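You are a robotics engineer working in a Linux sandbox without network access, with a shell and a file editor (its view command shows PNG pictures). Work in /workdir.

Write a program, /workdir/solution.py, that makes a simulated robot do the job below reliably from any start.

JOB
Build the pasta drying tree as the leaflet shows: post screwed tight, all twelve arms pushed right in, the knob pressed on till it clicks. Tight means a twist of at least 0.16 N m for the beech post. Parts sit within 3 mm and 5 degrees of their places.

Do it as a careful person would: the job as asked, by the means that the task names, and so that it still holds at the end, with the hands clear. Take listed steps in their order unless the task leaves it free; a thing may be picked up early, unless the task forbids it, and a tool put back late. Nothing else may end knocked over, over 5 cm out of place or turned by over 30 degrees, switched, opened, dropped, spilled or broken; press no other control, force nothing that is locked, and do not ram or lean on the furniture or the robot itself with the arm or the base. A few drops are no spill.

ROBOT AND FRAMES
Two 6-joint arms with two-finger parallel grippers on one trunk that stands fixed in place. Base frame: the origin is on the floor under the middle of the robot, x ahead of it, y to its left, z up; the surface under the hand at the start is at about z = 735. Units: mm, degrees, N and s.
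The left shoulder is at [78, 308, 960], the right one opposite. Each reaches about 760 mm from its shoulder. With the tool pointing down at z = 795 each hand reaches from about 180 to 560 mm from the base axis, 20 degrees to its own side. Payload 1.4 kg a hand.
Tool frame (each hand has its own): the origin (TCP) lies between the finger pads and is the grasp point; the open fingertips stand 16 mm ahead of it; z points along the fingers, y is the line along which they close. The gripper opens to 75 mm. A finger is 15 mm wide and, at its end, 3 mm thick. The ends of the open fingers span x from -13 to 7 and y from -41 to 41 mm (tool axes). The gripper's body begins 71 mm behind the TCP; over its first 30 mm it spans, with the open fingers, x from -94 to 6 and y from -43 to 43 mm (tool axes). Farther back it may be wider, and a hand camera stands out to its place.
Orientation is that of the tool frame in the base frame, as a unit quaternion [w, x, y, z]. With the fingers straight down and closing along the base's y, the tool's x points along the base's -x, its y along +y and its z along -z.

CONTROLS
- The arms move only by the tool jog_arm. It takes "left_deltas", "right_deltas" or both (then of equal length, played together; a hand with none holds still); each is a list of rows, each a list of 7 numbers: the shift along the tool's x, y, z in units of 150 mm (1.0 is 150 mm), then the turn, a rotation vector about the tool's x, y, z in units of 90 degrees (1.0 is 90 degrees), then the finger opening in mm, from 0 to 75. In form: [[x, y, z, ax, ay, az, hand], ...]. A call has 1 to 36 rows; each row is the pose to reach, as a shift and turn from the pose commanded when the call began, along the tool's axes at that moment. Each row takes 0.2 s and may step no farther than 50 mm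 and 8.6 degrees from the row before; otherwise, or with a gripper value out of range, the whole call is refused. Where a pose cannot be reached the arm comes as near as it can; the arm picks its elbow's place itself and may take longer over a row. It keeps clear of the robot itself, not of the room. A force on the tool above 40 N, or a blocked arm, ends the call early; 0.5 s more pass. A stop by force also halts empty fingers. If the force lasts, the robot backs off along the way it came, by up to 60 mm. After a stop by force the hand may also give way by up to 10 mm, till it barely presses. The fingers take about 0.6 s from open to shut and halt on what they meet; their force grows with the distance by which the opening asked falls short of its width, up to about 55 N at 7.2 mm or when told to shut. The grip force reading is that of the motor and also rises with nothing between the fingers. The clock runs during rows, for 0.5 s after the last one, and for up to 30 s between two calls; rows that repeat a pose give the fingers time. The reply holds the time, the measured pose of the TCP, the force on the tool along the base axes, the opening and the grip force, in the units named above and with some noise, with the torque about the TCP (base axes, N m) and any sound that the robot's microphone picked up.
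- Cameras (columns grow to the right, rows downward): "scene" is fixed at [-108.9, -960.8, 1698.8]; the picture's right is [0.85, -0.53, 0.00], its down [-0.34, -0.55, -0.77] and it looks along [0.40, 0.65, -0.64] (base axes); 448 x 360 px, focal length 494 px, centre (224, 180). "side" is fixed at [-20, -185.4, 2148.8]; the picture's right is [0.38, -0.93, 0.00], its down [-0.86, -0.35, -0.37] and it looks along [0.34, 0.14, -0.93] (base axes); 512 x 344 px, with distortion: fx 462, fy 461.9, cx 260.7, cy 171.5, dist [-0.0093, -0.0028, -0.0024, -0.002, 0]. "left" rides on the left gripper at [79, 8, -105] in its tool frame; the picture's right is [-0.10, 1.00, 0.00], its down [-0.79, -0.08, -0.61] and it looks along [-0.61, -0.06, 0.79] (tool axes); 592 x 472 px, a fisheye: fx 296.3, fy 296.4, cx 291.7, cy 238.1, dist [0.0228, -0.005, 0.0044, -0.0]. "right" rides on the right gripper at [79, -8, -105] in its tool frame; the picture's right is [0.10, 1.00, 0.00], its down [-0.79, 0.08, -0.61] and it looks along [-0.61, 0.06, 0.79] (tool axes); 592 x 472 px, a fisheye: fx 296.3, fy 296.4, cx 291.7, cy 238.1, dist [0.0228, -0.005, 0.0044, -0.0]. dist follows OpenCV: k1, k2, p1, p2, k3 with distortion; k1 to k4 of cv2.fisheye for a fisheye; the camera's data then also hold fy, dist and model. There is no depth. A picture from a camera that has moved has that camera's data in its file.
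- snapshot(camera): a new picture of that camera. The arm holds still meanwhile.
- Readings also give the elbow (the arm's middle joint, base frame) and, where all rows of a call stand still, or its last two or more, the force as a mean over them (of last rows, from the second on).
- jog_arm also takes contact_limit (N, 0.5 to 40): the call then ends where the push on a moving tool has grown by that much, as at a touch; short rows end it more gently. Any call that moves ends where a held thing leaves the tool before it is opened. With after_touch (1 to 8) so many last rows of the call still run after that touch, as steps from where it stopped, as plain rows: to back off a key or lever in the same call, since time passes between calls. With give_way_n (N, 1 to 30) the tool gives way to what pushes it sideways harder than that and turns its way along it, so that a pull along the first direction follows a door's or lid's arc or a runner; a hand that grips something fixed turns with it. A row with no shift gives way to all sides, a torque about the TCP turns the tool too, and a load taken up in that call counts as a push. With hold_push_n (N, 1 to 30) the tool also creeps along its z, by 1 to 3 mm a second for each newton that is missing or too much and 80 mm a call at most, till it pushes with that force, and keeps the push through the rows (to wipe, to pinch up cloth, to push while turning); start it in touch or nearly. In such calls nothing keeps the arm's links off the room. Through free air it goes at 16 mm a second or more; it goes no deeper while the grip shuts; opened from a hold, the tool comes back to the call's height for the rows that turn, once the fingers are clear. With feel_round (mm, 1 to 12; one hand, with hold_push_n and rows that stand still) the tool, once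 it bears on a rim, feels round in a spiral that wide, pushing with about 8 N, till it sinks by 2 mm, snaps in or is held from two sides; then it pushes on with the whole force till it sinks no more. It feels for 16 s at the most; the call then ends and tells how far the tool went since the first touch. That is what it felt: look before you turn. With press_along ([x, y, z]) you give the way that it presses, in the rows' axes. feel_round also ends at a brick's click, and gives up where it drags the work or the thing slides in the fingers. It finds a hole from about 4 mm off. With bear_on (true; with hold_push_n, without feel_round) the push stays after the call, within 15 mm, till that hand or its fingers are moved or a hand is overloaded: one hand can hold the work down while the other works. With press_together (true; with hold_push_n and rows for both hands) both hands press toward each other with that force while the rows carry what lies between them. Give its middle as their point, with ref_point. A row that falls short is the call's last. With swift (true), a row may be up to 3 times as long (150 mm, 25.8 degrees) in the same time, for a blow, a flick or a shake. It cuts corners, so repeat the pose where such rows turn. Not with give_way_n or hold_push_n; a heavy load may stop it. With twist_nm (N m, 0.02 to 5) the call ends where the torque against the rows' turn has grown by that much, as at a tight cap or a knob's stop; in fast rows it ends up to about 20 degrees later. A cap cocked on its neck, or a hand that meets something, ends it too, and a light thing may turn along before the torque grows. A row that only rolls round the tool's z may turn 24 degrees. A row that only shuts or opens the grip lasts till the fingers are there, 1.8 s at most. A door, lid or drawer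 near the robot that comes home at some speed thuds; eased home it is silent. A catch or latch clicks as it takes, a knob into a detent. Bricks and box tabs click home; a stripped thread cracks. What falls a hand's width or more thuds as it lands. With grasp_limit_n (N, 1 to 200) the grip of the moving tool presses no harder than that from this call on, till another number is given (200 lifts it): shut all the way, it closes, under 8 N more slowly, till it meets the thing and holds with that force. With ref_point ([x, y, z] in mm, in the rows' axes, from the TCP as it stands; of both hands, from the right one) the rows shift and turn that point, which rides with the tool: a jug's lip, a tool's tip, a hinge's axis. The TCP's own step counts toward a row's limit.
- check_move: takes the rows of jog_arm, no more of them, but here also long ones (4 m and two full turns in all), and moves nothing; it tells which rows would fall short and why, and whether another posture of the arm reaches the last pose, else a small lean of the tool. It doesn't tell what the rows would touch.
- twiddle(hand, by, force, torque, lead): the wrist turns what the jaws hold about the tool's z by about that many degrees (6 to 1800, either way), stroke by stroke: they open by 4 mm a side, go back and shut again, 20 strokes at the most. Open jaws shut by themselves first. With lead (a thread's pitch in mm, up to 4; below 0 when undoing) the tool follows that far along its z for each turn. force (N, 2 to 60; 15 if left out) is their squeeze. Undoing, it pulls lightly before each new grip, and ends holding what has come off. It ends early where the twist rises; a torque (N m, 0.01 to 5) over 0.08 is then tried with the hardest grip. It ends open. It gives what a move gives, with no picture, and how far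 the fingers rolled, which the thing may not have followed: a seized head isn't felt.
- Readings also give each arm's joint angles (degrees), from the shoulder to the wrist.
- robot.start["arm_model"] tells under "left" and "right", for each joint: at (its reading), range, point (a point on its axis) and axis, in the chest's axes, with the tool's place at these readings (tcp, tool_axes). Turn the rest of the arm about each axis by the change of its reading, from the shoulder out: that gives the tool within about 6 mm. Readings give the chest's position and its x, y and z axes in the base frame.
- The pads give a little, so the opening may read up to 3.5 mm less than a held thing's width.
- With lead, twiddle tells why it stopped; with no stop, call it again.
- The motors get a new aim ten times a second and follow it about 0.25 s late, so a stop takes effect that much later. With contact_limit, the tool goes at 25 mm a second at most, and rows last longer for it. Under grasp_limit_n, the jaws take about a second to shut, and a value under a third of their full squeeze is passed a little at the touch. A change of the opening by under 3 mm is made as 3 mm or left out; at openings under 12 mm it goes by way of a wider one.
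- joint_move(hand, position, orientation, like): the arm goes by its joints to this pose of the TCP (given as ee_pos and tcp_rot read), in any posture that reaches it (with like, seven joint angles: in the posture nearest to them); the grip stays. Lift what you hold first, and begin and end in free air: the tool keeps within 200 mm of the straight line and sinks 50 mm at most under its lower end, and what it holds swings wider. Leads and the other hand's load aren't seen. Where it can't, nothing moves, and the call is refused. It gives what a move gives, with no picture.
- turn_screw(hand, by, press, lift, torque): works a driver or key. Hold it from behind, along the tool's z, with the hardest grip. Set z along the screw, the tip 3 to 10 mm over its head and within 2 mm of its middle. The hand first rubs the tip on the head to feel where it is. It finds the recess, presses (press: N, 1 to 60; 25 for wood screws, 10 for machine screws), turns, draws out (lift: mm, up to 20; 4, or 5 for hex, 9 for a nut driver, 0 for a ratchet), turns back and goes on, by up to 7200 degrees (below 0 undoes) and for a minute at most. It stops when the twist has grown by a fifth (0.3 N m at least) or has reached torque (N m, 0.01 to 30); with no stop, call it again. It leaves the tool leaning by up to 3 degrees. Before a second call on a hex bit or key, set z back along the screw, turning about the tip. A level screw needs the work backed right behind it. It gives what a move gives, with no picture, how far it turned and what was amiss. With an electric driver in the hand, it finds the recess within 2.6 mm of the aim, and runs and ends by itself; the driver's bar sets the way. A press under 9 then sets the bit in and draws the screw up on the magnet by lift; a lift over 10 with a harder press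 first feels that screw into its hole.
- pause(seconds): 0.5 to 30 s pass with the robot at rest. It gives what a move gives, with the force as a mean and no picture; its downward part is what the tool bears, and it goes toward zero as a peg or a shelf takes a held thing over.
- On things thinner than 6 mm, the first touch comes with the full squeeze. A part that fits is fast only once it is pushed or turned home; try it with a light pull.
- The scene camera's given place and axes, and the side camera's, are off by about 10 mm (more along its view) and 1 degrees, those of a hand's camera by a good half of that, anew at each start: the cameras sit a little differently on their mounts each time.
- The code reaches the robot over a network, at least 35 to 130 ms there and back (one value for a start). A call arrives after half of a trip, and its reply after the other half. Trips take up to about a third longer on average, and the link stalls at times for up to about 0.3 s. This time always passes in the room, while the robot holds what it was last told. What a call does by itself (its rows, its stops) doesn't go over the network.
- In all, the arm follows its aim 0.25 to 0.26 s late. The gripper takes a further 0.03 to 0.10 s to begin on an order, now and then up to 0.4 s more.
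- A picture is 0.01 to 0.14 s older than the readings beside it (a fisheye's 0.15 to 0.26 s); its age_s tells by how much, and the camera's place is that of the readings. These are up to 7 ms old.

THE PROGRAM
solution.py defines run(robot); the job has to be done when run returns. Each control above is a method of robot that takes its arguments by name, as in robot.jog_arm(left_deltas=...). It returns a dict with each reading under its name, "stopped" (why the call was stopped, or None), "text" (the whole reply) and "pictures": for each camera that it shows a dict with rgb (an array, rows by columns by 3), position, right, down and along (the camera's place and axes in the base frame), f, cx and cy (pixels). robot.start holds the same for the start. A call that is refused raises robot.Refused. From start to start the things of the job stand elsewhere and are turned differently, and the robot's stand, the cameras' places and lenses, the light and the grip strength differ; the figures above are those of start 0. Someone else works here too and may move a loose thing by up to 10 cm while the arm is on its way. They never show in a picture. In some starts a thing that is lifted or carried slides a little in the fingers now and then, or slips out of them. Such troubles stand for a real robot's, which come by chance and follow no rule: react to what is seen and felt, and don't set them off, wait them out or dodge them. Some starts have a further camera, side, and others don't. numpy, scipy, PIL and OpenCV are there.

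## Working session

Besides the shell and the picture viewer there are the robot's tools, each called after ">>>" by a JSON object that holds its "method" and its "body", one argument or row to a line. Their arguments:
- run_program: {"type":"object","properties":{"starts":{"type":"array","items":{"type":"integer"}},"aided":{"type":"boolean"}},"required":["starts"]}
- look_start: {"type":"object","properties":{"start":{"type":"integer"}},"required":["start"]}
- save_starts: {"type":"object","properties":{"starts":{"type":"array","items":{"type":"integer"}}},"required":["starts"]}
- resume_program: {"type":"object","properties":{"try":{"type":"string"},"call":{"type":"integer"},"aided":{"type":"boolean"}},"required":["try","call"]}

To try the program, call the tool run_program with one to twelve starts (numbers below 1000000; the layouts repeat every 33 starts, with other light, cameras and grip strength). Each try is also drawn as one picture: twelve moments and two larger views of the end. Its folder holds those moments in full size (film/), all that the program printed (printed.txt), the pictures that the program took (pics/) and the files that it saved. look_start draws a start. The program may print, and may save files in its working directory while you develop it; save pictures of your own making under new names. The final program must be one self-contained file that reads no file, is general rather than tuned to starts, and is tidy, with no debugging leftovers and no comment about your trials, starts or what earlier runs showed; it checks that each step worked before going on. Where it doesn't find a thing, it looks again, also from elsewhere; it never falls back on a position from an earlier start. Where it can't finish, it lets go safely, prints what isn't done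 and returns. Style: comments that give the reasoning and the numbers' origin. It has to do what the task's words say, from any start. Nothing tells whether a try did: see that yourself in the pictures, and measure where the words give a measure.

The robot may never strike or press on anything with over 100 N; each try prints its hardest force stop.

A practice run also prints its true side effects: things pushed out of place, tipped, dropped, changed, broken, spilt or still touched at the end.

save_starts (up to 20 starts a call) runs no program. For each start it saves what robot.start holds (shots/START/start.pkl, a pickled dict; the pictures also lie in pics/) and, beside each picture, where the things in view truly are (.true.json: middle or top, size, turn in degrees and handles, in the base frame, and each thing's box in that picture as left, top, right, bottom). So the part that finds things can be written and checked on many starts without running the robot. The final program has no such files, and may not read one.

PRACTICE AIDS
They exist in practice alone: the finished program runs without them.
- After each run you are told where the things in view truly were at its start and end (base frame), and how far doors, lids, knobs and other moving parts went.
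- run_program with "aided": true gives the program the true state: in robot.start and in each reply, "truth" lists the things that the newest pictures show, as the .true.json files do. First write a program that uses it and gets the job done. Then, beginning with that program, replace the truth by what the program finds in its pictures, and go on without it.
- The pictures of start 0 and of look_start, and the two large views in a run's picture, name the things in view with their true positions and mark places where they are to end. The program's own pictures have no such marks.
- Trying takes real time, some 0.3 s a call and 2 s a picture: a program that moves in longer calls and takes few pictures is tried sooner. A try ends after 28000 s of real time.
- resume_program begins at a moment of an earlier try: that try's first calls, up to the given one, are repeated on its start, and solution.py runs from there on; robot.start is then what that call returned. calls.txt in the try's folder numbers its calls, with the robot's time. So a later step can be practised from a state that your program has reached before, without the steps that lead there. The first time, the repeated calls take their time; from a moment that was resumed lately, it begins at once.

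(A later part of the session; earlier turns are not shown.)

```bash
cd /workdir && sed -n 260,482p src/p5_post.py
```

```text
            if self.play({arm: rows + rows[-1:]}) and norm(place(goal - arm.tool())) > 6:
                self.glide({arm: shifted(arm.tool(), place(goal - arm.tool()) * [1, 1, 0])}, 10, relative=True)
            self.let_go(arm, flat(8, 0.1), frame(p=np.r_[place(arm.tool() @ inv(grasp))[:2], TABLE]))
            self.withdraw(arm)
            self.check(arm, foot, "got away")
        if norm(to - place(foot.pose)) > 30:
            raise Mishap("the foot did not slide to its place")

    # ---- setting one thing on another

    def centre_over(self, arm, base, height):
        """Holds a thing 5 mm over a point on the base's axis, and returns the tool's pose for touching it.

        One view tells depth poorly, so the other hand looks from two sides.
        """
        thing, = self.held(arm)
        helper = self.other(arm)
        self.loosen(thing, [1, 0.5, 1, 0.5, 1, 0.5], arm.tool())
        view = self.picture(arm)
        self.see_held(view, thing)
        self.see(view, base)
        unlike = [(azimuth(arm.tool()[:3, 2]), 15)]
        for turn in range(6):
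            if turn < 2:
                self.travel({helper: self.viewpoint(helper, carry(base.pose, (height + 15) * Z), 110, unlike)}, 75)
                unlike.append((azimuth(helper.tool()[:3, 2]), 80))
            view, (fit,) = self.look(helper, base)
            if (fit or 0) < GONE:
                raise Mishap(f"the {base.name} is not where it was")
            seen, now = self.see_held(view, thing), thing.world()
            goal = along(Z, carry(base.pose, (height + (5 if turn else 12)) * Z), now[:3, 0])
            off = gap(now, goal)
            dbg(thing.name, "off", off)  #D
            # The circling that follows finds some 3 mm, so each further look asks for less.
            if turn > 1 and (seen or turn > 3) and max(norm(off[:2]), norm(off[3:])) < 0.5 + turn / 2:
                return shifted(goal, -5 * Z) @ inv(thing.pose)
            self.glide({arm: goal @ inv(thing.pose)}, GENTLE, relative=True)
        raise Mishap(f"the {thing.name} could not be centred")

    def feel(self, seats, force, wide):
        """Rows that take tools to poses and circle there with a light push; seats: {arm: (pose, way)}.

        Friction holds a tip still, so the circles are wider than the offset that they find.
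        """
        moves = {}
        for arm, (seat, way) in seats.items():
            count = np.arange(20)
            radii = wide * np.minimum(np.minimum(count / 9, 1), (19 - count) / 3)
            circles = (radii[:, None] * heading(55 * count)) @ along(way)[:3, :3].T
            path = np.vstack([paced(self.line(arm, seat, arm.q), 3),
                              pushing(arm, np.array([arm.reading_for(shifted(seat, by)) for by in circles]), force * way)])
            moves[arm] = [(q + arm.told - arm.q, 0) for q in path]
        return moves

    def holds(self, arm):
        """Tries what was just set on with a light pull; if it has taken, the foot's 9 N keep it down."""
        low = arm.tool()
        self.play({arm: [(pushing(arm, arm.q, pull * Z), 0) for pull in (0, 4, 8, 8, 8)]})
        dbg("rise", (arm.tool() - low)[2, 3])  #D
        if (arm.tool() - low)[2, 3] < 7:
            self.play({arm: [(arm.reading_for(low), 0)] * 2})
            return True
        self.glide({arm: shifted(low, 25 * Z)})
        return False

    # ---- the post

    def stroke_range(self, arm, grasp, at):
        """The widest clockwise run (120 at most) in which a hand can hold the upright post: span, start."""
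        turns = np.arange(270, -271, -10)
        tools = frame(spin(2, turns), at) @ grasp
        q = arm.rough_reading_for(tools)
        good = (leeway(q) > 8) & (self.ease(arm, tools, [self.post, self.foot, self.tree], 75) > 25)
        (span, start), begin = (0, 0), 0
        for i in range(1, len(turns)):
            if not (good[i] and good[i - 1] and abs(q[i] - q[i - 1]).max() < 25):
                begin = i
            span, start = max((span, start), (turns[begin] - turns[i], turns[begin]))
        return min(span, 120), start - max(0, span - 120) / 2

    def plan_post(self):
        """The arm and the grasp that can both pick the post up and start it on its thread, or None."""
        best = (40, None)
        for arm in self.arms:
            for height, lean in zip(*combinations(np.arange(65, 190, 15), (STROKE_LEAN, 5))):
                span = self.stroke_range(arm, rod_grasps([0], [height], [lean])[0], self.spot + FOOT_H * Z)[0]
                grasps = rod_grasps(np.arange(0, 360, 10), [height], [lean])
                tools = self.post.pose @ grasps
                score = (self.ease(arm, tools, [self.post], 2 * POST_R + SPARE, (0, HOVER)) - 12 * tools[:, 2, 2]
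                         + span / 6 + lean / 4 - abs(height - 90) / 10)
                if span >= 50 and score.max() > best[0]:
                    best = score.max(), (arm, grasps[score.argmax()])
                    note = height, lean, span  #D
        dbg("post plan", best[0], best[1] and (best[1][0].name, note))  #D
        return best[1]

    def holding_upright(self, arm, at, part):
        """Joint readings that hold the post upright at a place, so far through a stroke; and its span."""
        grasp = inv(self.post.pose)
        grasp = frame(spin(2, -azimuth(grasp[:3, 2]))) @ grasp
        span, start = self.stroke_range(arm, grasp, at)
        if span == 0:
            raise Mishap("the post cannot be held upright")
        return arm.reading_for(frame(spin(2, start - part * span), at) @ grasp), span

    def fetch_post(self):
        foot, post = self.foot, self.post
        reach = {arm: self.stud_grasp(arm, place(foot.pose))[1] for arm in self.arms}
        if min(reach.values()) < 25:
            # Only one hand gets at the foot, and that one may be needed for the post.
            self.slide_foot(max(reach, key=reach.get), self.work_spot([]))
            self.spot = self.work_spot([post])
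        plan = self.plan_post()
        if plan is None:
            self.lay_down(post, rod_grasps(AROUND, np.arange(50, 200, 15), (-15, 0, 15), flips=(0, 180)),
                          rod_grasps([0], [95], [STROKE_LEAN]), self.arms)
            plan = self.plan_post()
        if plan is None:
            raise Mishap("the post is out of reach")
        self.take({plan[0]: (post, plan[1])})
        self.lift([plan[0]], 50)

    def mount_post(self):
        """Brings the foot to the work spot and starts the post on its thread."""
        foot, post = self.foot, self.post
        arm, helper = post.holder, self.other(post.holder)
        if norm(self.spot - place(foot.pose)) > 20:
            self.travel({arm: self.holding_upright(arm, np.array([400, 400 * arm.side, TABLE + 70]), 0.5)[0]})
            self.slide_foot(helper, self.spot)
        for _ in range(3):
            self.rest(helper)
            q, span = self.holding_upright(arm, carry(foot.pose, (FOOT_H + STUD_H + 22) * Z), 0)
            self.travel({arm: q})
            seat = shifted(self.centre_over(arm, foot, FOOT_H + STUD_H), -2 * Z)
            self.rest(helper)
            lag, centre = arm.told - arm.q, place(seat @ post.pose)
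            turning = pushing(arm, paced(self.arc(arm, seat, centre, -span, -Z), BRISK), -5 * Z)
            self.play({arm: self.feel({arm: (seat, -Z)}, 5, 3.5)[arm] + [(q + lag, 0) for q in turning]})
            if self.holds(arm):
                self.tree, self.screwed, arm.load = self.add("tree", TREE), span, 0.0
                self.put(self.tree, frame(p=np.r_[place(post.world())[:2], TABLE + FOOT_H]), flat(3, 0.1))
                self.retire(foot, post)
                return
        raise Mishap("the post does not take the thread")

    def swing_back(self, arm, start):
        """Opens the fingers round the post and takes them to where a stroke starts."""
        centre = place(self.tree.pose)
        back = wrap(start - azimuth(arm.tool()[:3, 2]) - 60) + 60
        ending = frame(spin(2, start - back), centre) @ STROKE_GRASP
        path = np.vstack([self.line(arm, ending, arm.read), self.arc(arm, ending, centre, back)])
        self.play({arm: [(arm.read, 72)] * 2 + self.rows(arm, path, TRAVEL, 72)})

    def stroke(self, arm, start, angle, shift):
        """Grips the post and turns it clockwise; returns the twist at the end."""
        centre = place(self.tree.pose)
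        path = self.arc(arm, frame(spin(2, start), centre) @ STROKE_GRASP, centre, -angle, shift)
        self.play({arm: [(path[0], grip) for grip in (72, 52, 0, 0)] + self.rows(arm, path, 60, 0)},
                  grasp_limit_n=CLUTCH)
        dbg("twist", arm.torque)  #D
        if abs(arm.width + 1 - 2 * POST_R) > 4:
            raise Mishap(f"the {arm.name} hand missed the post")
        now = np.r_[place(arm.tool() @ inv(STROKE_GRASP))[:2], centre[2]]
        self.put(self.tree, frame(spin(2, -angle) @ self.tree.pose[:3, :3], now), flat(3, 8))
        return arm.torque[2]

    def facing(self):
        """By how much the holes of the level in hand are turned left from the y axis."""
        return azimuth(self.tree.pose[:3, 0]) + HOLE_TURN * self.level - 90

    def screw_post(self):
        """Turns the post till the foot turns along, and on till the lowest holes face the hands.

        The foot's friction on the table, some 0.4 N m (12 N at about 50 mm, friction 0.7), is
        then the twist on the thread: well over the 0.16 N m asked. The other hand watches the
        foot. A stroke gives up to two signs, its twist and the foot's turn; three are asked for.
        """
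        tree = self.tree
        ranges = {arm: self.stroke_range(arm, STROKE_GRASP, place(tree.pose)) for arm in self.arms}
        arm = max(self.arms, key=lambda arm: ranges[arm][0] + 25 * (arm.grip == 0))
        helper, (span, start) = self.other(arm), ranges[arm]
        if span < 40:
            raise Mishap("the post is out of reach")
        if helper.grip == 0:
            self.withdraw(helper)
        begin = frame(spin(2, start), place(tree.pose)) @ STROKE_GRASP
        if arm.grip:
            self.rest(helper)
            self.travel({arm: arm.reading_for(backed(begin, HOVER))}, 72)
            self.glide({arm: begin})
        else:
            self.swing_back(arm, start)
        sweep = self.arc(arm, begin, place(tree.pose), -span)[::6]
        self.travel({helper: self.viewpoint(helper, carry(tree.pose, 50 * Z), 145, partner=sweep)}, 75)
        before, twist, signs = None, 0, 0
        for _ in range(28):
            tree.holes = []
            view, (fit,) = self.look(helper, tree)
            if (fit or 0) < GONE:
                raise Mishap("the tree is not where it was")
            pattern, angle = veins(view, place(tree.pose)), span
            if before is not None and self.screwed > THREAD_TURN - 150:
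                signs += int(has_turned(before, pattern)) + int(twist > 0.15)
            before, self.tight = pattern, self.tight or signs >= 3
            if self.tight:
                if not self.find_holes([view, self.picture(arm)]):
                    raise Mishap("the post's holes were not found")
                left = (self.facing() - FACING + 15) % 180 - 15
                dbg("facing", wrap(self.facing(), 180), left)  #D
                if left < 10:
                    self.withdraw(arm)
                    self.rest(*self.arms)
                    return
                angle = min(span, 7 + left / 0.55)      # the pads creep: the tree makes about half a stroke
            twist = self.stroke(arm, start, angle, self.homeward(angle / 10) - (not signs) * THREAD_PITCH * angle / 360 * Z)
            self.screwed += angle
            self.swing_back(arm, start)
        raise Mishap("the post does not get tight")

    def homeward(self, most):
        """A shift of the tree towards the work spot; while it turns it slides easily."""
        way = (self.spot - place(self.tree.pose)) * [1, 1, 0]
        return unit(way) * np.clip(norm(way) - 8, 0, most)
```

```bash
cd /workdir && cat src/p6_arms.py
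```

```text
    # ---- the arms

    def hole(self, arm):
        """The level and half of the hole that this hand fills next."""
        return self.level, int(arm.side * (self.tree.pose @ hole_frame(self.level, 0))[1, 2] < 0)

    def mouth(self, arm):
        """The frame at the mouth of that hole: z out of it, x down.

        For the high holes it is rolled, so that the fingers point forwards and the arm reaches.
        """
        return self.tree.pose @ hole_frame(*self.hole(arm)) @ frame(spin(2, -arm.side * ROLL * self.level), POST_R * Z)

    def tip(self, arm, dowel):
        """Where a dowel's tip is in the frame of the hand's hole: z is below 0 inside."""
        return place(inv(self.mouth(arm)) @ dowel.world())

    def aim(self, arm, depth):
        """The tool's pose with its dowel so deep in the hole."""
        return backed(self.mouth(arm), depth) @ inv(self.held(arm)[0].pose)

    def supply(self, arm):
        """The loose dowels that are left for a hand: those farthest to its side."""
        loose = [d for d in self.dowels if d.pose is not None and not d.holder and not d.fast]
        return sorted(loose, key=lambda d: -arm.side * middle(d.pose)[1])[:len(HOLE_Z) - self.level]

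    def choose_dowel(self, arm, own):
        """The dowel, its pose (origin at the end that goes in) and the grasp that suit a hand best."""
        best = (-np.inf, None)
        started = [d for d in self.dowels
                   if d.fast and d.pose is not None and not d.holder and norm(self.tip(arm, d)) < 25]
        for dowel in started or own:
            for pose in [dowel.pose] if started else [dowel.pose, dowel.pose @ END_FOR_END]:
                pose = along(pose[:3, 2], place(pose), self.mouth(arm)[:3, 0] if started else -Z)
                at = middle(pose)
                score = self.picking(arm, dowel, pose @ DOWEL_GRASPS)
                # Near the tree first, before its arms grow over them; strays before they are knocked about.
                score += (-np.arange(len(score)) - 12 * (np.arange(len(score)) % 2) - norm(at - self.spot) / 4
                          + 100 * (abs(at[2] - TABLE - RACK_H) > 7) - 60 * (arm.side * at[1] < 80))
                if score.max() > best[0]:
                    best = score.max(), (dowel, pose, DOWEL_GRASPS[score.argmax()])
        if not best[1] and (started or not own):
            raise Mishap("an arm in its hole is out of reach" if started else "an arm is missing")
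        return best[1]

    def relay(self, arm, own):
        """Lays a dowel in the open, where the robot's slab or the tree is not in the way of this hand."""
        own = sorted(own, key=lambda d: norm(middle(d.pose) - self.spot - 150 * arm.side * Y))
        dowel = own[self.random.integers(len(own)) if self.variety else 0]
        if self.held(self.other(arm)) and arm.side * middle(dowel.pose)[1] < 0:
            self.put_away(self.other(arm))
        dowel.pose = along(dowel.pose[:3, 2], place(dowel.pose), -Z)
        self.lay_down(dowel, rod_grasps([0], np.arange(30, 125, 15), (-15, 0, 15), [11], (0, 180)),
                      DOWEL_GRASPS[1:2], [arm])

    def fetch_dowels(self):
        """Gives each hand a dowel, held aslant near its outer end; both at once where they keep apart."""
        for _ in range(7):
            if all(map(self.held, self.arms)):
                return
            picks = {}
            for arm in [arm for arm in self.arms if not self.held(arm)]:
                own = [d for d in self.supply(arm) if all(d is not pick[0] for pick in picks.values())]
                picks[arm] = self.choose_dowel(arm, own)
                if not picks[arm]:
                    self.relay(arm, own)
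                    break
            else:
                alone = [arm for arm, (d, pose, _) in picks.items() if not d.fast and arm.side * middle(pose)[1] < 80]
                picks = {arm: picks[arm] for arm in alone[:1] or picks}
                for dowel, pose, _ in picks.values():
                    dowel.pose = pose
                self.take({arm: (dowel, grasp) for arm, (dowel, _, grasp) in picks.items()})
                self.lift([arm for arm, pick in picks.items() if not pick[0].fast])
                self.rest(*alone[:1])
        raise Mishap("no arm could be fetched")

    def inspect(self, arms):
        """Sees how the dowels sit in the fingers, out at the side, where no beech is behind them."""
        self.rest(*arms)
        for arm in arms:
            dowel, = self.held(arm)
            slant = between(dowel.pose[:3, 2], inv(DOWEL_GRASPS[0])[:3, 2])
            if not self.see_held(self.picture(arm), dowel) or slant > 20:
                self.passing = dowel
                raise Mishap(f"the arm sits badly in the {arm.name} hand")

    def sight(self, arm):
        view, (fit,) = self.look(arm, self.tree)
        if (fit or 0) < 0.5:
            raise Mishap("the tree is not where it was")
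        return view

    def line_up(self, arms):
        """Brings the dowels' tips to 12 mm before their holes; False if one may have slid on the way.

        Held low at first, they leave the holes in view.
        """
        self.travel({arm: arm.reading_for(shifted(self.aim(arm, -45), -3 * Z)) for arm in arms})
        unmoved = [self.see_held(self.sight(arm), *self.held(arm), [0.4]) for arm in arms]
        self.glide({arm: self.aim(arm, -12) for arm in arms}, STEADY, relative=True)
        for arm in arms:
            self.sight(arm)
            dbg("tip", arm.name, self.tip(arm, self.held(arm)[0]), unmoved)  #D
        return all(unmoved)

    def bear(self, seats, forces):
        """Pushes tools at their poses with one force after the other; seats: {arm: (pose, way)}."""
        if any(norm(gap(arm.tool(), seat)) > 40 for arm, (seat, _) in seats.items()):
            raise Mishap("a hand is not where it has to push")
        self.play({arm: [(pushing(arm, arm.reading_for(seat), force * way), 0) for force in forces]
                   for arm, (seat, way) in seats.items()})

    def seats(self, arms, depth):
        return {arm: (self.aim(arm, depth), -self.mouth(arm)[:3, 2]) for arm in arms}

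    def depth(self, arm):
        dbg("tip", arm.name, self.tip(arm, self.held(arm)[0]))  #D
        return -self.tip(arm, self.held(arm)[0])[2]

    def creep(self, arms, aside):
        """Takes the tips to just before their holes, aiming so far aside.

        Friction leaves a hand about 1 mm off, anew after each move; so it moves till it reads right.
        """
        for depth in (-7, -4, -2.5, -2.5, -2.5, -2.5, -2.5):
            self.glide({arm: shifted(self.aim(arm, depth), self.mouth(arm)[:3, :2] @ aside) for arm in arms},
                       GENTLE, relative=True)
            [self.depth(arm) for arm in arms]  #D
            arms = [arm for arm in arms if depth < -3 or norm(self.tip(arm, *self.held(arm))[:2] - aside) > 0.7]

    def enter(self, arms, aside):
        """Feels the dowels into their holes; one that meets the post instead is drawn back.

        Told to its full depth, a blocked one reads up to 7 mm deep by what yields, a free one over 13.
        """
        self.bear(self.seats([arm for arm in self.arms if arm not in arms], HOLE_DEPTH), [0, 3])
        self.creep(arms, aside)
        dbg("crept")  #D
        ways = {arm: -self.mouth(arm)[:3, 2] for arm in arms}
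        self.play(self.feel({arm: (shifted(arm.tool(), 3 * way), way) for arm, way in ways.items()}, 4, 4.5))
        [self.depth(arm) for arm in arms]  #D
        self.bear(self.seats(self.arms, HOLE_DEPTH), [0, 0, 0])
        for arm in arms:
            self.held(arm)[0].fast = self.depth(arm) > 10
        dbg("entered")  #D
        self.glide({arm: self.aim(arm, -15) for arm in arms if not self.held(arm)[0].fast})

    def press_home(self):
        """Pushes both arms against the ends of their holes; False, and drawn back, if they do not end there.

        If the tree gives way, the sum of the depths still holds; what yields adds up to 8 mm to it.
        """
        for _ in range(3):
            seats = self.seats(self.arms, HOLE_DEPTH)
            self.bear(seats, [4, 9, 14, 14, 14])
            depths = np.array([self.depth(arm) for arm in self.arms])
            self.bear(seats, [8, 3, 3])
            if depths.sum() > 2 * HOLE_DEPTH + 12:
                break
            if depths.sum() > 2 * HOLE_DEPTH and depths.min() > 12:
                return True
            self.play(self.feel(seats, 6, 3))
        for arm in self.arms:
            self.held(arm)[0].fast = False
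        self.glide({arm: self.aim(arm, -40) for arm in self.arms})
        self.loosen(self.tree, flat(6, 3))
        return False

    def turn_tree(self):
        """Holding it by two arms, turns the tree on, so that the next holes face the hands.

        It turns clockwise, which can only tighten the post.
        """
        tree, centre = self.tree, place(self.tree.pose)
        angle = np.clip(wrap(self.facing(), 180) + HOLE_TURN - FACING, 0, 45)
        shift, moves = self.homeward(angle / 3), {}
        for arm in self.arms:
            path = paced(self.arc(arm, arm.tool(), centre, -angle, shift), STEADY)
            inward = unit((centre - place(chain(arm.side, path)[0])) * [1, 1, 0])
            moves[arm] = [(q, 0) for q in pushing(arm, path, 5 * inward + 2.5 * np.cross(Z, inward))]
            moves[arm] += [(pushing(arm, path[-1], 5 * inward[-1]), 0)]
        self.play(moves)
        ends = [carry(self.held(arm)[0].world(), DOWEL_L * Z) for arm in self.arms]
        turn = azimuth(ends[0] - ends[1]) - azimuth(self.mouth(self.arms[0])[:3, 2])
        self.put(tree, frame(spin(2, turn) @ tree.pose[:3, :3], np.r_[np.mean(ends, 0)[:2], centre[2]]), flat(4, 3))

    def check_seated(self, arm, dowel):
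        """Looks at a dowel that was let go: along it and, if the post is then behind it, from the side."""
        for again in range(2):
            if again:
                across = [(azimuth(dowel.pose[:3, 2]), 80)]
                self.travel({arm: self.viewpoint(arm, middle(dowel.pose), 130, across)}, 75)
            view, (fit,) = self.look(arm, self.tree)
            self.put(dowel, self.tree.pose @ in_hole(*self.hole(arm)), np.ones(6) / 2)
            self.loosen(dowel, [0, 0, 3, 1, 0, 0], dowel.pose)      # its hole lets it slide and swing
            fits = [fit or 0, self.see(view, dowel, doubt=False) or 0]
            dbg("left in", fits, self.tip(arm, dowel))  #D
            if min(fits) > 0.5 and self.tip(arm, dowel)[2] < 4.5 - HOLE_DEPTH:
                return
        raise Mishap("an arm did not stay in its hole")

    def fit_level(self):
        """Both hands push an arm in from opposite sides, so that each backs the post for the other."""
        tree = self.tree
        self.fetch_dowels()
        dowels = {arm: self.held(arm)[0] for arm in self.arms}
        for again in range(6):
            outside = [arm for arm in self.arms if not dowels[arm].fast]
            if again:
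                self.inspect(outside)
            if outside and (self.line_up(outside) or again):
                checkpoint(self, f"lined{self.level}")  #D
                # A little high, as a touch drags the tip down; later aside, lest one error repeat itself.
                self.enter(outside, [-0.5, 0] + 1.3 * (again > 1) * heading(90 * again)[:2])
            if all(dowel.fast for dowel in dowels.values()) and self.press_home():
                break
            self.loosen(tree, flat(2, 1.5))
        else:
            raise Mishap("an arm does not go right in")
        if self.level + 1 < len(HOLE_Z):
            self.turn_tree()
            if not self.press_home():
                raise Mishap("an arm came out as the tree was turned")
        for arm in self.arms:
            self.let_go(arm, np.ones(6))
        self.loosen(tree, flat(2, 1.5))
        self.withdraw(*self.arms)
        for arm, dowel in dowels.items():
            self.check_seated(arm, dowel)
        for half, dowel in enumerate(dowels.values()):
            tree.frame += dowel.solids_at(in_hole(self.level, half))
            tree.holes.remove((self.level, half))
            self.dowels.remove(dowel)
            self.retire(dowel)
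        self.level += 1
        dbg("level done", place(tree.pose), wrap(self.facing(), 180))  #D

    # ---- the knob

    def fetch_knob(self, targets):
        """The more upright the hand, the less its wrist gives under the push."""
        if self.knob.pose[2, 2] < 0.9:
            self.park_knob()
        for pitches in ((18, 24), (32, 39, 46)):
            plan = self.plan(self.knob, knob_grasps(AROUND, pitches), targets, np.zeros(len(targets)))
            if plan:
                self.take({plan[0]: (self.knob, plan[1])})
                return self.lift([plan[0]])
        raise Mishap("the knob is out of reach")

    def click_on(self, arm, seat):
        """Feels the knob onto the spigot and presses ever harder till it clicks; False if it does not."""
        home, self.heard = {arm: (shifted(seat, -SPIGOT_H * Z), -Z)}, ""
        self.play(self.feel({arm: (shifted(seat, -2 * Z), -Z)}, 4, 3.5))
        dbg("felt", place(inv(self.tree.pose) @ self.knob.world()))  #D
        if place(inv(self.tree.pose) @ self.knob.world())[2] > POST_H + SPIGOT_H - 3:
            self.glide({arm: shifted(seat, 15 * Z)})
            return False
        for force in (12, 19, 26, 32, 38, 44):  # beyond that the wrist is wound up as far as it goes
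            self.bear(home, [force - 4, force, force, force])
            dbg("force", force, place(inv(self.tree.pose) @ self.knob.world()))  #D
            if self.heard or self.stopped:
                break
        self.bear(home, [] if self.stopped else np.linspace(force, 2, 5)[1:])
        return "snap" in self.heard or "click" in self.heard or self.holds(arm)

    def press_knob(self):
        knob, tree = self.knob, self.tree
        targets = frame(spin(2, AROUND), carry(tree.pose, (POST_H + SPIGOT_H + 20) * Z))
        if not knob.holder:
            self.fetch_knob(targets)
        arm, helper = knob.holder, self.other(knob.holder)
        self.rest(helper)
        tools = targets @ inv(knob.pose)
        score = self.ease(arm, tools, [], knob.width + SPARE, (0, HOVER)) + leeway(arm.rough_reading_for(tools))
        self.travel({arm: arm.reading_for(tools[score.argmax()])})
        if not any(self.click_on(arm, self.centre_over(arm, tree, POST_H + SPIGOT_H)) for _ in range(3)):
            raise Mishap("the knob does not click on")
        self.let_go(arm, [1, 1, 2, 1, 1, 1], tree.pose @ frame(p=POST_H * Z))
        self.withdraw(arm)
        self.loosen(tree, flat(1, 1))
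        self.look(helper, tree)
        self.check(helper, knob, "did not stay on")
        dbg("knob on", place(inv(tree.pose) @ knob.world()))  #D
        tree.frame += knob.solids_at(frame(p=POST_H * Z))
        self.retire(knob)
        self.capped = True

    # ---- the whole

    def erect_post(self):
        if not self.post.holder:
            self.park_knob()
            self.fetch_post()
        self.mount_post()

    def steps_left(self):
        """The leaflet's order: the post, the arms from the lowest level up, the knob."""
        askew = self.tight and self.level == 0 and abs(wrap(self.facing() - FACING, 180)) > 35
        steps = [(self.tree is None, self.erect_post, "the post is not on the foot"),
                 (not self.tight or askew, self.screw_post, "the post is not tight and turned to the hands"),
                 (self.level < len(HOLE_Z), self.fit_level, f"{2 * (len(HOLE_Z) - self.level)} arms are not in"),
                 (not self.capped, self.press_knob, "the knob is not on")]
        return [(step, lack) for due, step, lack in steps if due]

    def recover(self, giving_up=False):
        """Frees the hands from the foot and what is lost; what they still carry they keep, if it is needed."""
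        for arm in self.arms:
            for thing in self.held(arm):
                now, thing.fast = thing.world(), thing is self.foot
                if arm.width < 0.6 * thing.width:
                    thing.pose = thing.holder = None
                    arm.load = 0.0
                elif thing.fast:
                    self.let_go(arm, [3, 3, 2, 1, 1, 2])
                elif self.clearance(arm, arm.read[None])[0] < 12:   # out of its hole, or else up
                    at_post = self.tree and norm(place(now - self.tree.pose)[:2]) < POST_R + 20
                    self.glide({arm: shifted(arm.tool(), 35 * (now[:3, 2] if at_post else Z))})
        self.withdraw(*(arm for arm in self.arms if not self.held(arm) and self.clearance(arm, arm.read[None])[0] < 30))
        for arm in self.arms:
            if self.held(arm) and (giving_up or self.held(arm)[0] is self.passing):
                self.put_away(arm)
            self.rest(arm)
        self.passing = None

    def attempt(self, *actions):
        """Does one thing after the other; False, and a word on why, where one of them fails."""
        try:
            for action in actions:
                action()
            return True
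        except Exception as trouble:            # a refused call or a failed fit is a mishap like any other
            print(f"Trouble: {trouble}.")
            dbg("MISHAP", _tb.format_exc()[-520:])  #D
            return False

    def next_step(self):
        checkpoint(self, f"{self.steps_left()[0][0].__name__}{self.level}")  #D
        self.steps_left()[0][0]()

    def finish(self):
        """Works through the steps. After a mishap the hands are freed and everything is looked for anew."""
        before, failures, mishaps = [self.survey], 0, 0
        while self.steps_left() and failures < TRIES_A_STEP and mishaps < MISHAPS:
            if self.attempt(*before, self.next_step):
                before, failures = [], 0
            else:
                before, failures, mishaps = [self.recover, self.survey], failures + 1, mishaps + 1
                if mishaps > 5: return  #D
            self.variety = 0.8 * max(0, failures - 1)
        any(self.attempt(lambda: self.recover(giving_up=True)) for _ in range(3))
        lacks = [lack for _, lack in self.steps_left()]
        print("Not done: " + "; ".join(lacks) + "." if lacks else "The tree is built.")


def run(robot):
    Job(robot).finish()
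```

```bash
cd /workdir && cat hs.sh && cat t_reach2.py && ls *.py && cat src/dev_head.py src/dev_tail.py && wc -l harness.py 2>/dev/null
```

```text
#!/bin/bash
cd /workdir; ./hh.sh ${EXP:-h1.py} ${@:-$(seq 0 32)} > /tmp/all.txt 2>&1
python3 - <<'E'
import re,collections
D=collections.defaultdict(dict)
for l in open('/tmp/all.txt'):
    m=re.match(r'\[(\d+)\] (WARN \w+|route short by) (\S+)(.*)',l)
    if m:
        k=m[2].split()[-1] if 'WARN' in m[2] else 'route'; v=float(m[3]); w=re.findall(r"'(\w+)'",m[4]); 
        if k not in D[int(m[1])] or v<D[int(m[1])][k][0]: D[int(m[1])][k]=(round(v),'/'.join(w[1:]))
    m=re.match(r'(\d+) (FAIL.*|robot s .*)',l)
    if m: D[int(m[1])][m[2][:4]]=m[2].replace('robot s ','').replace('Mishap','')[:130]
    if 'Error' in l: print(l)
for s in sorted(D):
    if len(D[s])>1: print(s,*[f'{k}{v}' if isinstance(v,tuple) else v for k,v in D[s].items()])
print('times',[int(D[s]['robo'].split()[0]) for s in sorted(D) if 'robo' in D[s]])
E
from replay import *
g=load(None,[]); g['DBG']['file']=None; G=type('G',(),g); g['DBG']['robot']=None
job=g['restore'](open('runs/018_start27/ck_122_fit_level0.bin','rb').read())
def lee(x,y,f,level,arm,roll):
    job.level=level; out=[]
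    for fa in ([f,-15] if level<5 else [f]):
        job.tree.pose=g['frame'](g['spin'](2,90+fa-30*level),[x,y,759])
        M=job.tree.pose@g['hole_frame'](*job.hole(arm))@g['frame'](g['spin'](2,-arm.side*roll),22*G.Z)
        for d in (-45,18):
            q=g['joints_for'](arm.side,g['backed'](M,d)@G.DOWEL_GRASPS[0]); out.append((g['leeway'](q),job.own_room(arm,q[None],job.hand_balls(arm))[0]))
    return np.min(out,0)
R=(-30,-20,-10,0,10,20,30,40,50)
print(R)
for (x,y) in ((390,0),(380,140),(390,-100),(460,20),(340,0)):
    for arm in job.arms:
        if (y>100 and arm.side<0) or (y<-50 and arm.side>0) or (abs(y)<50 and arm.side>0): continue
        for level in (0,2,4,5):
            print(x,y,arm.name[0],level,' '.join('%4.0f/%-3.0f'%tuple(lee(x,y,20 if level==0 else 18,level,arm,r)) for r in R))
build.py
cal0.py
cal1.py
cal2.py
cal3.py
cal4.py
cal5.py
devwrap.py
e1.py
e2.py
e3.py
e4.py
e5.py
e6.py
ent.py
ent2.py
fakebot.py
fit0.py
geo.py
go.py
h1.py
h2.py
harness.py
kin.py
lag.py
lagplot.py
lay.py
lib0.py
mont.py
moved.py
pic.py
plot.py
rect.py
replay.py
solution.py
stiff.py
stiff2.py
sub.py
summ.py
sv.py
t_bar.py
t_body.py
t_ck.py
t_col.py
t_crowd.py
t_dim.py
t_est.py
t_fing.py
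t_fing2.py
t_fing3.py
t_foot.py
t_kin.py
t_knob.py
t_lag.py
t_leaf.py
t_lined.py
t_meet.py
t_noise.py
t_reach.py
t_reach2.py
t_review.py
t_seat.py
t_seat2.py
t_stick.py
t_survey.py
t_sv.py
t_track.py
vis0.py

# ---- development only ----
DBG = dict(file=None, n=0, draw=None)
np.set_printoptions(precision=2, suppress=True, linewidth=220, legacy='1.25')
def dbg(*a):
    if DBG['file']: print(f"[{DBG['n']}]", *[round(float(x), 2) if isinstance(x, (float, np.floating)) else x for x in a], file=DBG['file'], flush=True)
def dbg_see(view, thing, uv, fits, share, change, maha, res):
    dbg(f'  see {view.arm.name[0]} {thing.name} n={len(uv)} share={share:.2f} m={maha:.0f} res={np.median(abs(res[fits])) if fits.any() else 0:.2f}', change, dbg_off(thing, change))
    if DBG['draw']: DBG['draw'](view, thing, uv, fits)
def dbg_off(thing, change):
    name, mid = dict(dowel=('dowel arm', 75), post=('beech post', 125), tree=('beech post', 125), knob=('red top knob', 22.5), foot=('marble foot', 17.5)).get(thing.name, ('', 0))
    c = [np.array(t['centre']) for t in DBG.get('things', []) if t['name'] == name]
    if not c: return ''
    at = carry(nudged(thing.world(), change), mid * Z)
    return ('held ' if thing.holder else '') + 'off ' + str((at - min(c, key=lambda p: norm(p - at))).round(1))
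def dbg_play(rig, moves, reply, count, options):
    for arm in moves:
        dbg(f'play {arm.name[0]} rows={count} t={reply["time_s"]} at', place(arm.tool()).round(1), 'lag', gap(arm.tool(), arm.tool(arm.told)).round(1), 'F', arm.force, 'w', arm.width, options or '', reply['stopped'] or '', [(k, v) for k, v in reply.items() if not k.startswith(('left_', 'right_', 'chest', 'left j', 'right j')) and k not in ('stopped', 'text', 'time_s', 'pictures', 'truth') and not k.startswith('stop')] or '')
import pickle as _pickle, io as _io, zlib as _zlib, base64 as _b64
class _Pk(_pickle.Pickler):
    def persistent_id(s, o):
        if isinstance(o, type) and globals().get(o.__name__) is o and o.__module__ == Thing.__module__: return o.__name__
        if o is DBG.get('robot'): return '_robot'
class _Un(_pickle.Unpickler):
    def persistent_load(s, k): return DBG['robot'] if k == '_robot' else globals()[k]
def checkpoint(job, tag):
    b = _io.BytesIO(); _Pk(b).dump(job); open(f'ck_{DBG["n"]}_{tag}.bin', 'wb').write(_zlib.compress(b.getvalue())); dbg('CHECKPOINT', tag)
def restore(data):
    return _Un(_io.BytesIO(_zlib.decompress(data))).load()


# ---- development wrapper ----
import json as _json, time as _time, traceback as _tb
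class _Rec:
    def __init__(s, robot):
        s._r = robot; s.Refused = robot.Refused; s.start = robot.start; s.t0 = _time.time()
        s._f = open('calls.jsonl', 'w'); s._w('start', {}, robot.start)
    def _w(s, name, kw, r):
        d = {k: v for k, v in r.items() if k != 'pictures'}
        d['pictures'] = {c: {k: v for k, v in p.items() if k != 'rgb'} for c, p in r.get('pictures', {}).items()}
        s._f.write(_json.dumps(dict(n=DBG['n'], name=name, kw=kw, r=d, real=round(_time.time() - s.t0, 1)), default=lambda o: o.tolist()) + '\n'); s._f.flush()
        if name == 'snapshot' and r.get('truth'):
            th = r['truth']; th = th['things'] if isinstance(th, dict) else th
            DBG['things'] = th
            line = ' '.join(t['name'][:5] + str([round(v) for v in (*t['centre'], t['yaw'], t['tilt'])]).replace(' ', '') for t in th if t['name'] in ('marble foot', 'beech post', 'red top knob') or (t['name'] == 'dowel arm' and t['centre'][2] != 757))
            if line != DBG.get('truth'): dbg('TRUTH', line)
            DBG['truth'] = line
    def __getattr__(s, name):
        if name.startswith('__'): raise AttributeError(name)
        def call(**kw):
            DBG['n'] += 1
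            try: r = getattr(s._r, name)(**kw)
            except s.Refused as e:
                s._w(name, kw, {'refused': str(e)}); raise
            s._w(name, kw, r); return r
        return call
_run = run
def run(robot):
    DBG['file'] = open('dbg.txt', 'w'); DBG['n'] = globals().get('FIRST_CALL', 0); DBG['robot'] = rec = _Rec(robot)
    try:
        job = restore(_b64.b64decode(STATE)) if 'STATE' in globals() else None
        if 'experiment' in globals(): experiment(job or Job(rec))
        elif job: job.finish()
        else: _run(rec)
    except Exception:
        dbg(_tb.format_exc()); print(_tb.format_exc()[-500:])
69 harness.py
```

```bash
cd /workdir && sed -n 1,340p src/p2_vision.py
```

```text
# ---------------------------------------------------------------- shapes

Solid = namedtuple("Solid", "colour a b r")     # a cylinder from a to b, or a ball where a == b


def upright(colour, low, high, r):
    return Solid(colour, low * Z, high * Z, r)


def hole_frame(level, half):
    """In the post's frame: origin on the post's axis, z out of the hole, x down the post."""
    return along(heading(HOLE_TURN * level + 180 * half), HOLE_Z[level] * Z, -Z)


def in_hole(level, half, depth=HOLE_DEPTH):
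    """In the post's frame: an arm so deep in its hole, where it droops by its play."""
    return hole_frame(level, half) @ frame(spin(1, 2), (POST_R - depth) * Z)


FOOT = [upright("marble", 0, FOOT_RIM, FOOT_R)]
POST = [upright("wood", 0, POST_H, POST_R), upright("wood", POST_H, POST_H + SPIGOT_H, SPIGOT_R)]
DOWEL = [upright("wood", 0, DOWEL_L, DOWEL_R)]
KNOB = [upright("red", 0, COLLAR_H, COLLAR_R), upright("red", BALL_Z, BALL_Z, BALL_R)]
RACK = [Solid("wood", np.array([-DOWEL_L / 2, y, 0]), np.array([DOWEL_L / 2, y, 0]), DOWEL_R)
        for y in RACK_PITCH * (np.arange(6) - 2.5)]
RACK_RAILS = ([Solid(None, np.array([x, -112, -7]), np.array([x, 112, -7]), 7) for x in (-50, 50)]
              + [Solid(None, np.array([-50, y, -20]), np.array([50, y, -20]), 6) for y in (-105, 105)])
STUD = [upright(None, FOOT_H, FOOT_H + STUD_H, STUD_R)]
TREE = POST + [upright("marble", -FOOT_H, FOOT_RIM - FOOT_H, FOOT_R)]   # in the post's frame
HOLES = [(level, half) for level in range(6) for half in (0, 1)]

# Outline of the open +y finger in the tool frame, as the hand camera sees it: inner edge, outer edge.
FINGER_EDGES = (
    np.array([[4.0, 37.4, 16.2], [-5.3, 37.5, 16.4], [-10.6, 37.6, 10.8], [-18.5, 37.6, 1.7],
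              [-36.5, 38.8, -18.6], [-55.3, 40.1, -39.4]]),
    np.array([[6.0, 40.6, 13.7], [6.0, 41.8, 6.6], [6.0, 43.2, -1.6], [6.3, 44.8, -11.1],
              [6.5, 47.2, -17.6], [6.8, 52.9, -32.0], [7.0, 58.0, -44.9]]))
FINGER_TIP = np.array([6.1, 38.8, 15.9])

# Points of an outline: where they are, the way the outline runs, the way off the thing, its colour.
Outline = namedtuple("Outline", "points tangents normals colours")
COLOURS = ("wood", "marble", "red", "dark")


def stretch(colour, points, tangents, normals, keep=slice(None)):
    full = [np.broadcast_to(v, points.shape)[keep] for v in (points, tangents, normals)]
    return Outline(*full, np.full(len(full[0]), COLOURS.index(colour)))


def solid_outline(solid, eye):
    """The outline of a solid seen from eye, with a point about every 4 pixels."""
    colour, a, b, r = solid
    step = to_segment(eye, a, b) / 75
    turn = np.linspace(0, 360, int(np.clip(2 * np.pi * r / step, 14, 90)), endpoint=False)
    length, sight = norm(b - a), eye - a
    if length == 0:
        ring = heading(turn) @ along(sight)[:3, :3].T
        k = r / norm(sight)
        normals = k * unit(sight) + np.sqrt(1 - k * k) * ring
        return [stretch(colour, a + r * normals, np.cross(ring, sight), normals)]
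    axis, found = (b - a) / length, []
    ring = heading(turn) @ along(axis)[:3, :3].T
    for end, outward in ((a, -axis), (b, axis)):
        sight = unit(eye - end - r * ring)
        face, side = sight @ outward, dot(sight, ring)
        on_outline = (face * side < 0) & (abs(side) > 0.25 * np.sqrt(1 - face ** 2))
        rim = end + r * ring - BEVEL * np.where((abs(side) > abs(face))[:, None], ring, outward)
        found.append(stretch(colour, rim, np.cross(axis, ring), ring + outward, on_outline))
    across = eye - a - axis * dot(eye - a, axis)
    k = r / norm(across)
    if k < 0.9:
        run = np.linspace(3, length - 3, int(np.clip(length / step, 2, 30)))[:, None] * axis
        for side in (1, -1):
            normal = k * unit(across) + side * np.sqrt(1 - k * k) * np.cross(axis, unit(across))
            found.append(stretch(colour, a + run + r * normal, axis, normal))
    return found


def hole_outline(hole, eye):
    """The mouth of a hole in the post's round side, where it faces the eye."""
    down, side, out = hole_frame(*hole)[:3, :3].T
    c, s = heading(np.arange(0, 360, 22.5))[:, :2].T[..., None]
    facing = DOWEL_R * s * side + np.sqrt(POST_R ** 2 - (DOWEL_R * s) ** 2) * out
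    points = HOLE_Z[hole[0]] * Z + DOWEL_R * c * down + facing
    return stretch("wood", points, c * side - s * down, -c * down - s * side,
                   dot(unit(facing), unit(eye - points)) > 0.4)


def finger_outline():
    found = []
    for mirror in ([1, 1, 1], [1, -1, 1]):
        for edge, way in zip(FINGER_EDGES, (-Y, Y)):
            run = np.diff(edge * mirror, axis=0)
            found += [stretch("dark", edge[:-1] * mirror + t * run, run, way * mirror)
                      for t in (0.17, 0.5, 0.83)]
        found.append(stretch("dark", np.tile(FINGER_TIP * mirror, (3, 1)), Y, X + Z))
    return found


def hidden(eye, points, solids, grow):
    """Which points lie behind or inside one of the solids, grown by so many mm."""
    if not solids:
        return np.zeros(len(points), bool)
    a, b, r = (np.array([s[i] for s in solids]) for i in (1, 2, 3))
    axis, length, start, ray = unit(b - a), norm(b - a), eye - a, points - eye
    start_along, ray_along = dot(start, axis), ray @ axis.T + 1e-9
    A = dot(ray, ray)[:, None] - ray_along ** 2 + 1e-9
    B = ray @ start.T - ray_along * start_along
    root = B * B - A * (dot(start, start) - start_along ** 2 - (r + grow) ** 2)
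    half = np.sqrt(np.maximum(root, 0))
    ends = np.where(length > 0, grow, 1.0)
    t0, t1 = (-ends - start_along) / ray_along, (length + ends - start_along) / ray_along
    enter = np.maximum(np.maximum((-B - half) / A, np.minimum(t0, t1)), 0)
    leave = np.minimum(np.minimum((-B + half) / A, np.maximum(t0, t1)), 1)
    return (leave > enter).any(1)


class Thing:
    """A rigid part. Its pose is in the base frame, or in the tool frame of the arm that holds it."""

    def __init__(self, name, solids, slot=None, frame_=(), width=0.0, weight=0.0):
        self.name, self.solids, self.slot = name, list(solids), slot
        self.width, self.weight = width, weight     # mm where it is gripped, and kg
        self.frame = list(frame_)               # solids that are in the way, but not fitted to pictures
        self.pose, self.holder, self.holes = None, None, []
        self.fast = False                       # whether it stays where it is when it is let go
        self.freedom = np.ones(6)               # how it moves when it is disturbed

    def world(self):
        return self.holder.tool() @ self.pose if self.holder else self.pose

    def solids_at(self, pose, frames=False):
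        return [Solid(s.colour, carry(pose, s.a), carry(pose, s.b), s.r)
                for s in self.solids + self.frame * frames]

    def outline(self, pose, eye, others=()):
        """The visible outline in the base frame; without solids the thing is the open fingers."""
        local = carry(inv(pose), eye)
        found = [part for s in self.solids for part in solid_outline(s, local)]
        found += [hole_outline(hole, local) for hole in self.holes]
        points, tangents, normals, colours = map(np.concatenate, zip(*(found or finger_outline())))
        keep = ~hidden(local, points, self.solids, -BEVEL) & ~hidden(local, points, self.frame, 2)
        points = carry(pose, points)
        keep &= ~hidden(eye, points, others, 0.5)
        R = pose[:3, :3].T
        return Outline(points[keep], unit(tangents[keep]) @ R, unit(normals[keep]) @ R, colours[keep])


# ---------------------------------------------------------------- pictures

def sample(image, uv):
    uv = np.asarray(uv, np.float32)
    if uv.size == 0:
        return np.zeros(uv.shape[:-1] + image.shape[2:], np.float32)
    values = cv2.remap(image, uv.reshape(len(uv), -1, 2), None, cv2.INTER_LINEAR)
    return values.reshape(uv.shape[:-1] + image.shape[2:])


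class View:
    """One picture of a hand camera, with maps of how much each pixel looks like each material."""

    def __init__(self, arm, picture):
        self.arm, self.rgb = arm, np.asarray(picture["rgb"], np.float32)
        self.focal = np.array([picture["f"], picture["fy"]])
        self.centre, self.dist = np.array([picture["cx"], picture["cy"]]), picture["dist"]
        axes = np.column_stack([picture[k] for k in ("right", "down", "along")])
        self.q = arm.heed(frame(axes, picture["position"]) @ inv(arm.mount))
        self.classify()

    def classify(self):
        """Colours are taken relative to the table's green, which cancels cast and exposure."""
        r, g, b = cv2.split(np.log(cv2.GaussianBlur(self.rgb, (0, 0), 0.6) + 4))
        red, blue = r - g, b - g
        if self.arm.green is None:
            table = ((red + blue < -0.28) & (red < -0.04) & (blue < 0)) & (g > 3.5)
            self.arm.green = np.median([red[table], blue[table], g[table]], axis=1)
        red, blue = red - self.arm.green[0], blue - self.arm.green[1]
        self.table = (ramp(abs(red + 0.02), 0.15, 0.11) * ramp(abs(blue), 0.13, 0.09)).astype(np.float32)
        sure = (abs(red) < 0.05) & (abs(blue) < 0.04)
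        light = g - (np.median(g[sure]) if sure.mean() > 0.03 else self.arm.green[2])
        # Against the green, (red, blue) is (0.23, 0.13) for anything grey, (0.45, -0.15) for beech,
        # beyond (0.55, -0.2) and darker for the racks, and (1.3, 0) for the knob.
        grey = ramp(red - blue, 0.36, 0.26) * ramp(red + blue, 0.14, 0.24)
        wood = (ramp(red - blue, 0.3, 0.42) * ramp(red, 0.16, 0.26) * ramp(red, 0.85, 0.72)
                * ramp(light - 2.5 * (red - 0.5), -0.35, -0.1))
        self.maps = np.dstack([wood, grey * ramp(light, -0.7, -0.4), ramp(red + 0.5 * blue, 0.62, 0.8),
                               ramp(light, -0.1, -0.5)]).astype(np.float32)
        self.soft = cv2.GaussianBlur(self.maps, (0, 0), 2)
        self.light = light.astype(np.float32)
        # Left out: the black grippers, and the picture's border and dark corners.
        rows, columns = np.indices(g.shape)
        blind = (grey > 0.3) & (light < -0.3) | (light < -1.6)
        blind = cv2.morphologyEx(blind.astype(np.uint8), cv2.MORPH_OPEN, np.ones((5, 5)))
        blind |= np.hypot(columns - self.centre[0], rows - self.centre[1]) > 1.08 * self.focal[0]
        self.clear = 1 - cv2.dilate(blind, np.ones((5, 5)), borderValue=1).astype(np.float32)

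    def camera(self):
        return self.arm.camera(self.q)

    def project(self, camera, points):
        """Pixels of points in the base frame, by OpenCV's fisheye model."""
        local = (points - place(camera)) @ camera[:3, :3]
        off = norm(local[..., :2]) + 1e-9
        t = np.minimum(np.arctan2(off, local[..., 2]), 1.5)
        bent = t * np.polyval(list(self.dist[::-1]) + [1], t * t)
        return self.centre + self.focal * local[..., :2] * (bent / off)[..., None]

    def trace(self, camera, outline):
        """An outline's pixels, and its normals in the picture."""
        uv = self.project(camera, outline.points)
        run = unit(self.project(camera, outline.points + 0.1 * outline.tangents) - uv)
        normals = run[:, ::-1] * [1, -1]
        off = self.project(camera, outline.points + 0.1 * outline.normals) - uv
        return uv, normals * np.sign(dot(off, normals))[:, None]

    def share(self, maps, uv, colours):
        """How much each pixel is of its point's colour; uv has one row for each point."""
        return sample(maps, uv)[np.arange(len(uv)), ..., colours]

    def edges(self, uv, normals, colours, reach):
        """How far along each normal the colour ends, to a fraction of a pixel, and whether it does."""
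        steps = np.arange(-reach - 3, reach + 3.1, 0.5)
        line = uv[:, None] + steps[:, None] * normals[:, None]
        profile = cv2.GaussianBlur(sample(self.rgb, line), (7, 1), 1.2)
        slope = norm(profile[:, 2:] - profile[:, :-2])
        inside, light = self.share(self.maps, line, colours), sample(self.light, line)
        before, peak, after = slope[:, 3:-5], slope[:, 4:-4], slope[:, 5:-3]
        # Beech also ends at a step to something darker, the fingers at one to something lighter.
        drop = (light[:, :-10] - light[:, 10:]) * np.array([1, 0, 0, -1])[colours][:, None]
        ends = (inside[:, :-10] > 0.4) & ((inside[:, 10:] < 0.4) | (drop > 0.35))
        score = peak * (ends & (peak >= before) & (peak >= after) & (peak > 5))
        best = (score * np.exp(-0.5 * (steps[5:-5] / reach) ** 2)).argmax(1)
        a, b, c, found = (v[np.arange(len(uv)), best] for v in (before, peak, after, score))
        return steps[5:-5][best] + 0.25 * (a - c) / np.minimum(a - 2 * b + c, -1e-6), found > 0

    def likeness(self, thing, pose):
        """Summed over the outline: the thing's colour just inside, less that just outside."""
        camera = self.camera()
        outline = thing.outline(pose, place(camera))
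        uv, normals = self.trace(camera, outline)
        inner, outer = (self.share(self.soft, uv + k * normals, outline.colours) for k in (-2.5, 2.5))
        return (sample(self.clear, uv) * (inner - outer - 0.2)).sum()


# ---------------------------------------------------------------- estimation

# An arm's errors. Means and spreads are those found by fitting this model to pictures of the racks.
OFFSET, WANDER, SAG, BASE, MOUNT, BIAS = (slice(a, b) for a, b in
                                          ((0, 6), (6, 12), (12, 17), (17, 23), (23, 29), (29, 30)))
ERRORS = 30
WANDER_SPREAD = np.array([0.1, 0.08, 0.1, 0.15, 0.2, 0.2])
WANDER_RANGE = 40.0                             # joint travel over which the wander is forgotten
ERROR_MEAN = np.r_[0, 0.3, 0.1, np.zeros(9), 0.03, 0.03, 0.5, 0.9, -0.6, 0, 0, 0, 0, -1, np.zeros(8)]
ERROR_SPREAD = np.r_[0.7, 0.7, 0.6, 2.6, 1.8, 3.0,          # joint offsets
                     WANDER_SPREAD,                         # what changes from posture to posture
                     0.03, 0.04, 0.2, 0.3, 0.5,             # sag of joints 2 to 6 per N m
                     20, 20, 20, 0.15, 0.3, 0.1,            # the shoulder's shift and tilt
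                     3.5, 3.5, 7.0, 0.35, 0.35, 0.35,       # the camera's on its mount
                     0.3]                                   # pixels by which blur moves an edge
TRUE_AT = np.array([430.0, 300, 820])           # pointing down here, a hand's place reads true to 1 mm
GEAR_PLAY = np.array([0.09, 0.02, 0.0, 0.01, 0.03, 0.04])
PICTURE_SPREAD = np.array([0.15, 0.15, 0.15, 0.05, 0.05, 0.05, 0.12])   # anew with each picture
SURPRISE = 30.0                                 # squared deviations beyond which a fit is doubted
EDGE_SPREAD, EDGE_COUNT = 0.35, 40              # pixels; neighbours err alike, so few count in full
# How much of an outline fits a picture, how far off it was, and the filter's step and covariance by it.
Fit = namedtuple("Fit", "share surprising twist correction P")


def lever(axes, points, centre):
    """Twists at centre (one a column) for a degree about each axis through its point."""
    return np.vstack([np.cross(axes, centre - points).T * RAD, axes.T])


def mover(pose, centre):
    """Twists at centre for shifts along, and turns about, the axes of a pose."""
    axes = pose[:3, :3]
    return np.hstack([np.vstack([axes, np.zeros((3, 3))]), lever(axes.T, place(pose), centre)])


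class Arm:
    """One arm: what it reads, what it was told, and where it truly is."""

    def __init__(self, name, slot):
        self.name, self.slot, self.side = name, slot, 1 if name == "left" else -1
        # The camera's nominal place on the tool, from the task text.
        mirror = np.array([1, self.side, 1])
        self.mount = along([-0.609, -0.0596, 0.791] * mirror, [79.1, 7.8, -104.5] * mirror,
                           [-0.0973, 0.9953, 0] * mirror * self.side)
        self.error, self.green, self.seen_at = ERROR_MEAN.copy(), None, np.zeros(6)
        self.read = self.q = self.told = self.force = self.torque = None
        self.width = self.grip = 75.0
        self.load = 0.0
        self.trust = 30                         # how many readings in free air the told pose is worth

    def heed(self, pose):
        """Takes a reading of the tool's pose. The links trail the motors by the gears' play."""
        self.read = joints_for(self.side, pose)
        self.q = np.clip(self.read if self.q is None else self.q, self.read - GEAR_PLAY, self.read + GEAR_PLAY)
        return self.q

    def memory(self, q):
        return np.exp(-norm(q - self.seen_at) / WANDER_RANGE)

    def bend(self, q):
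        """True joint angles less the read ones."""
        sag = np.r_[0, self.error[SAG]] * weight_torques(*chain(self.side, q), self.load)
        return self.error[OFFSET] + self.memory(q) * self.error[WANDER] + sag

    def base(self):
        shift, tilt = self.error[BASE].reshape(2, 3)
        return shifted(swung(frame(), SHOULDER * [1, self.side, 1], tilt), shift)

    def tool(self, q=None):
        q = self.q if q is None else q
        return self.base() @ chain(self.side, q + self.bend(q))[0]

    def camera(self, q=None):
        return self.tool(q) @ self.mount @ nudged(frame(), self.error[MOUNT])

    def reading_for(self, T):
        """The joint readings at which the tool truly is at T."""
        q = joints_for(self.side, inv(self.base()) @ T)
        return q - self.bend(q - self.bend(q))

    def rough_reading_for(self, T):
        """The same for many poses at once, without the sag."""
        return joints_for(self.side, inv(self.base()) @ T) - self.error[OFFSET]

    def influence(self, q, centre):
        """The tool's twist at centre for a unit of each error."""
        tool, points, axes = chain(self.side, q + self.bend(q))
        joints = lever(axes @ self.base()[:3, :3].T, carry(self.base(), points), centre)
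        S = np.zeros((6, ERRORS))
        S[:, OFFSET] = S[:, WANDER] = joints
        S[:, SAG] = (joints * weight_torques(tool, points, axes, self.load))[:, 1:]
        S[:, BASE] = mover(frame(p=SHOULDER * [1, self.side, 1]), centre)
        return S
```

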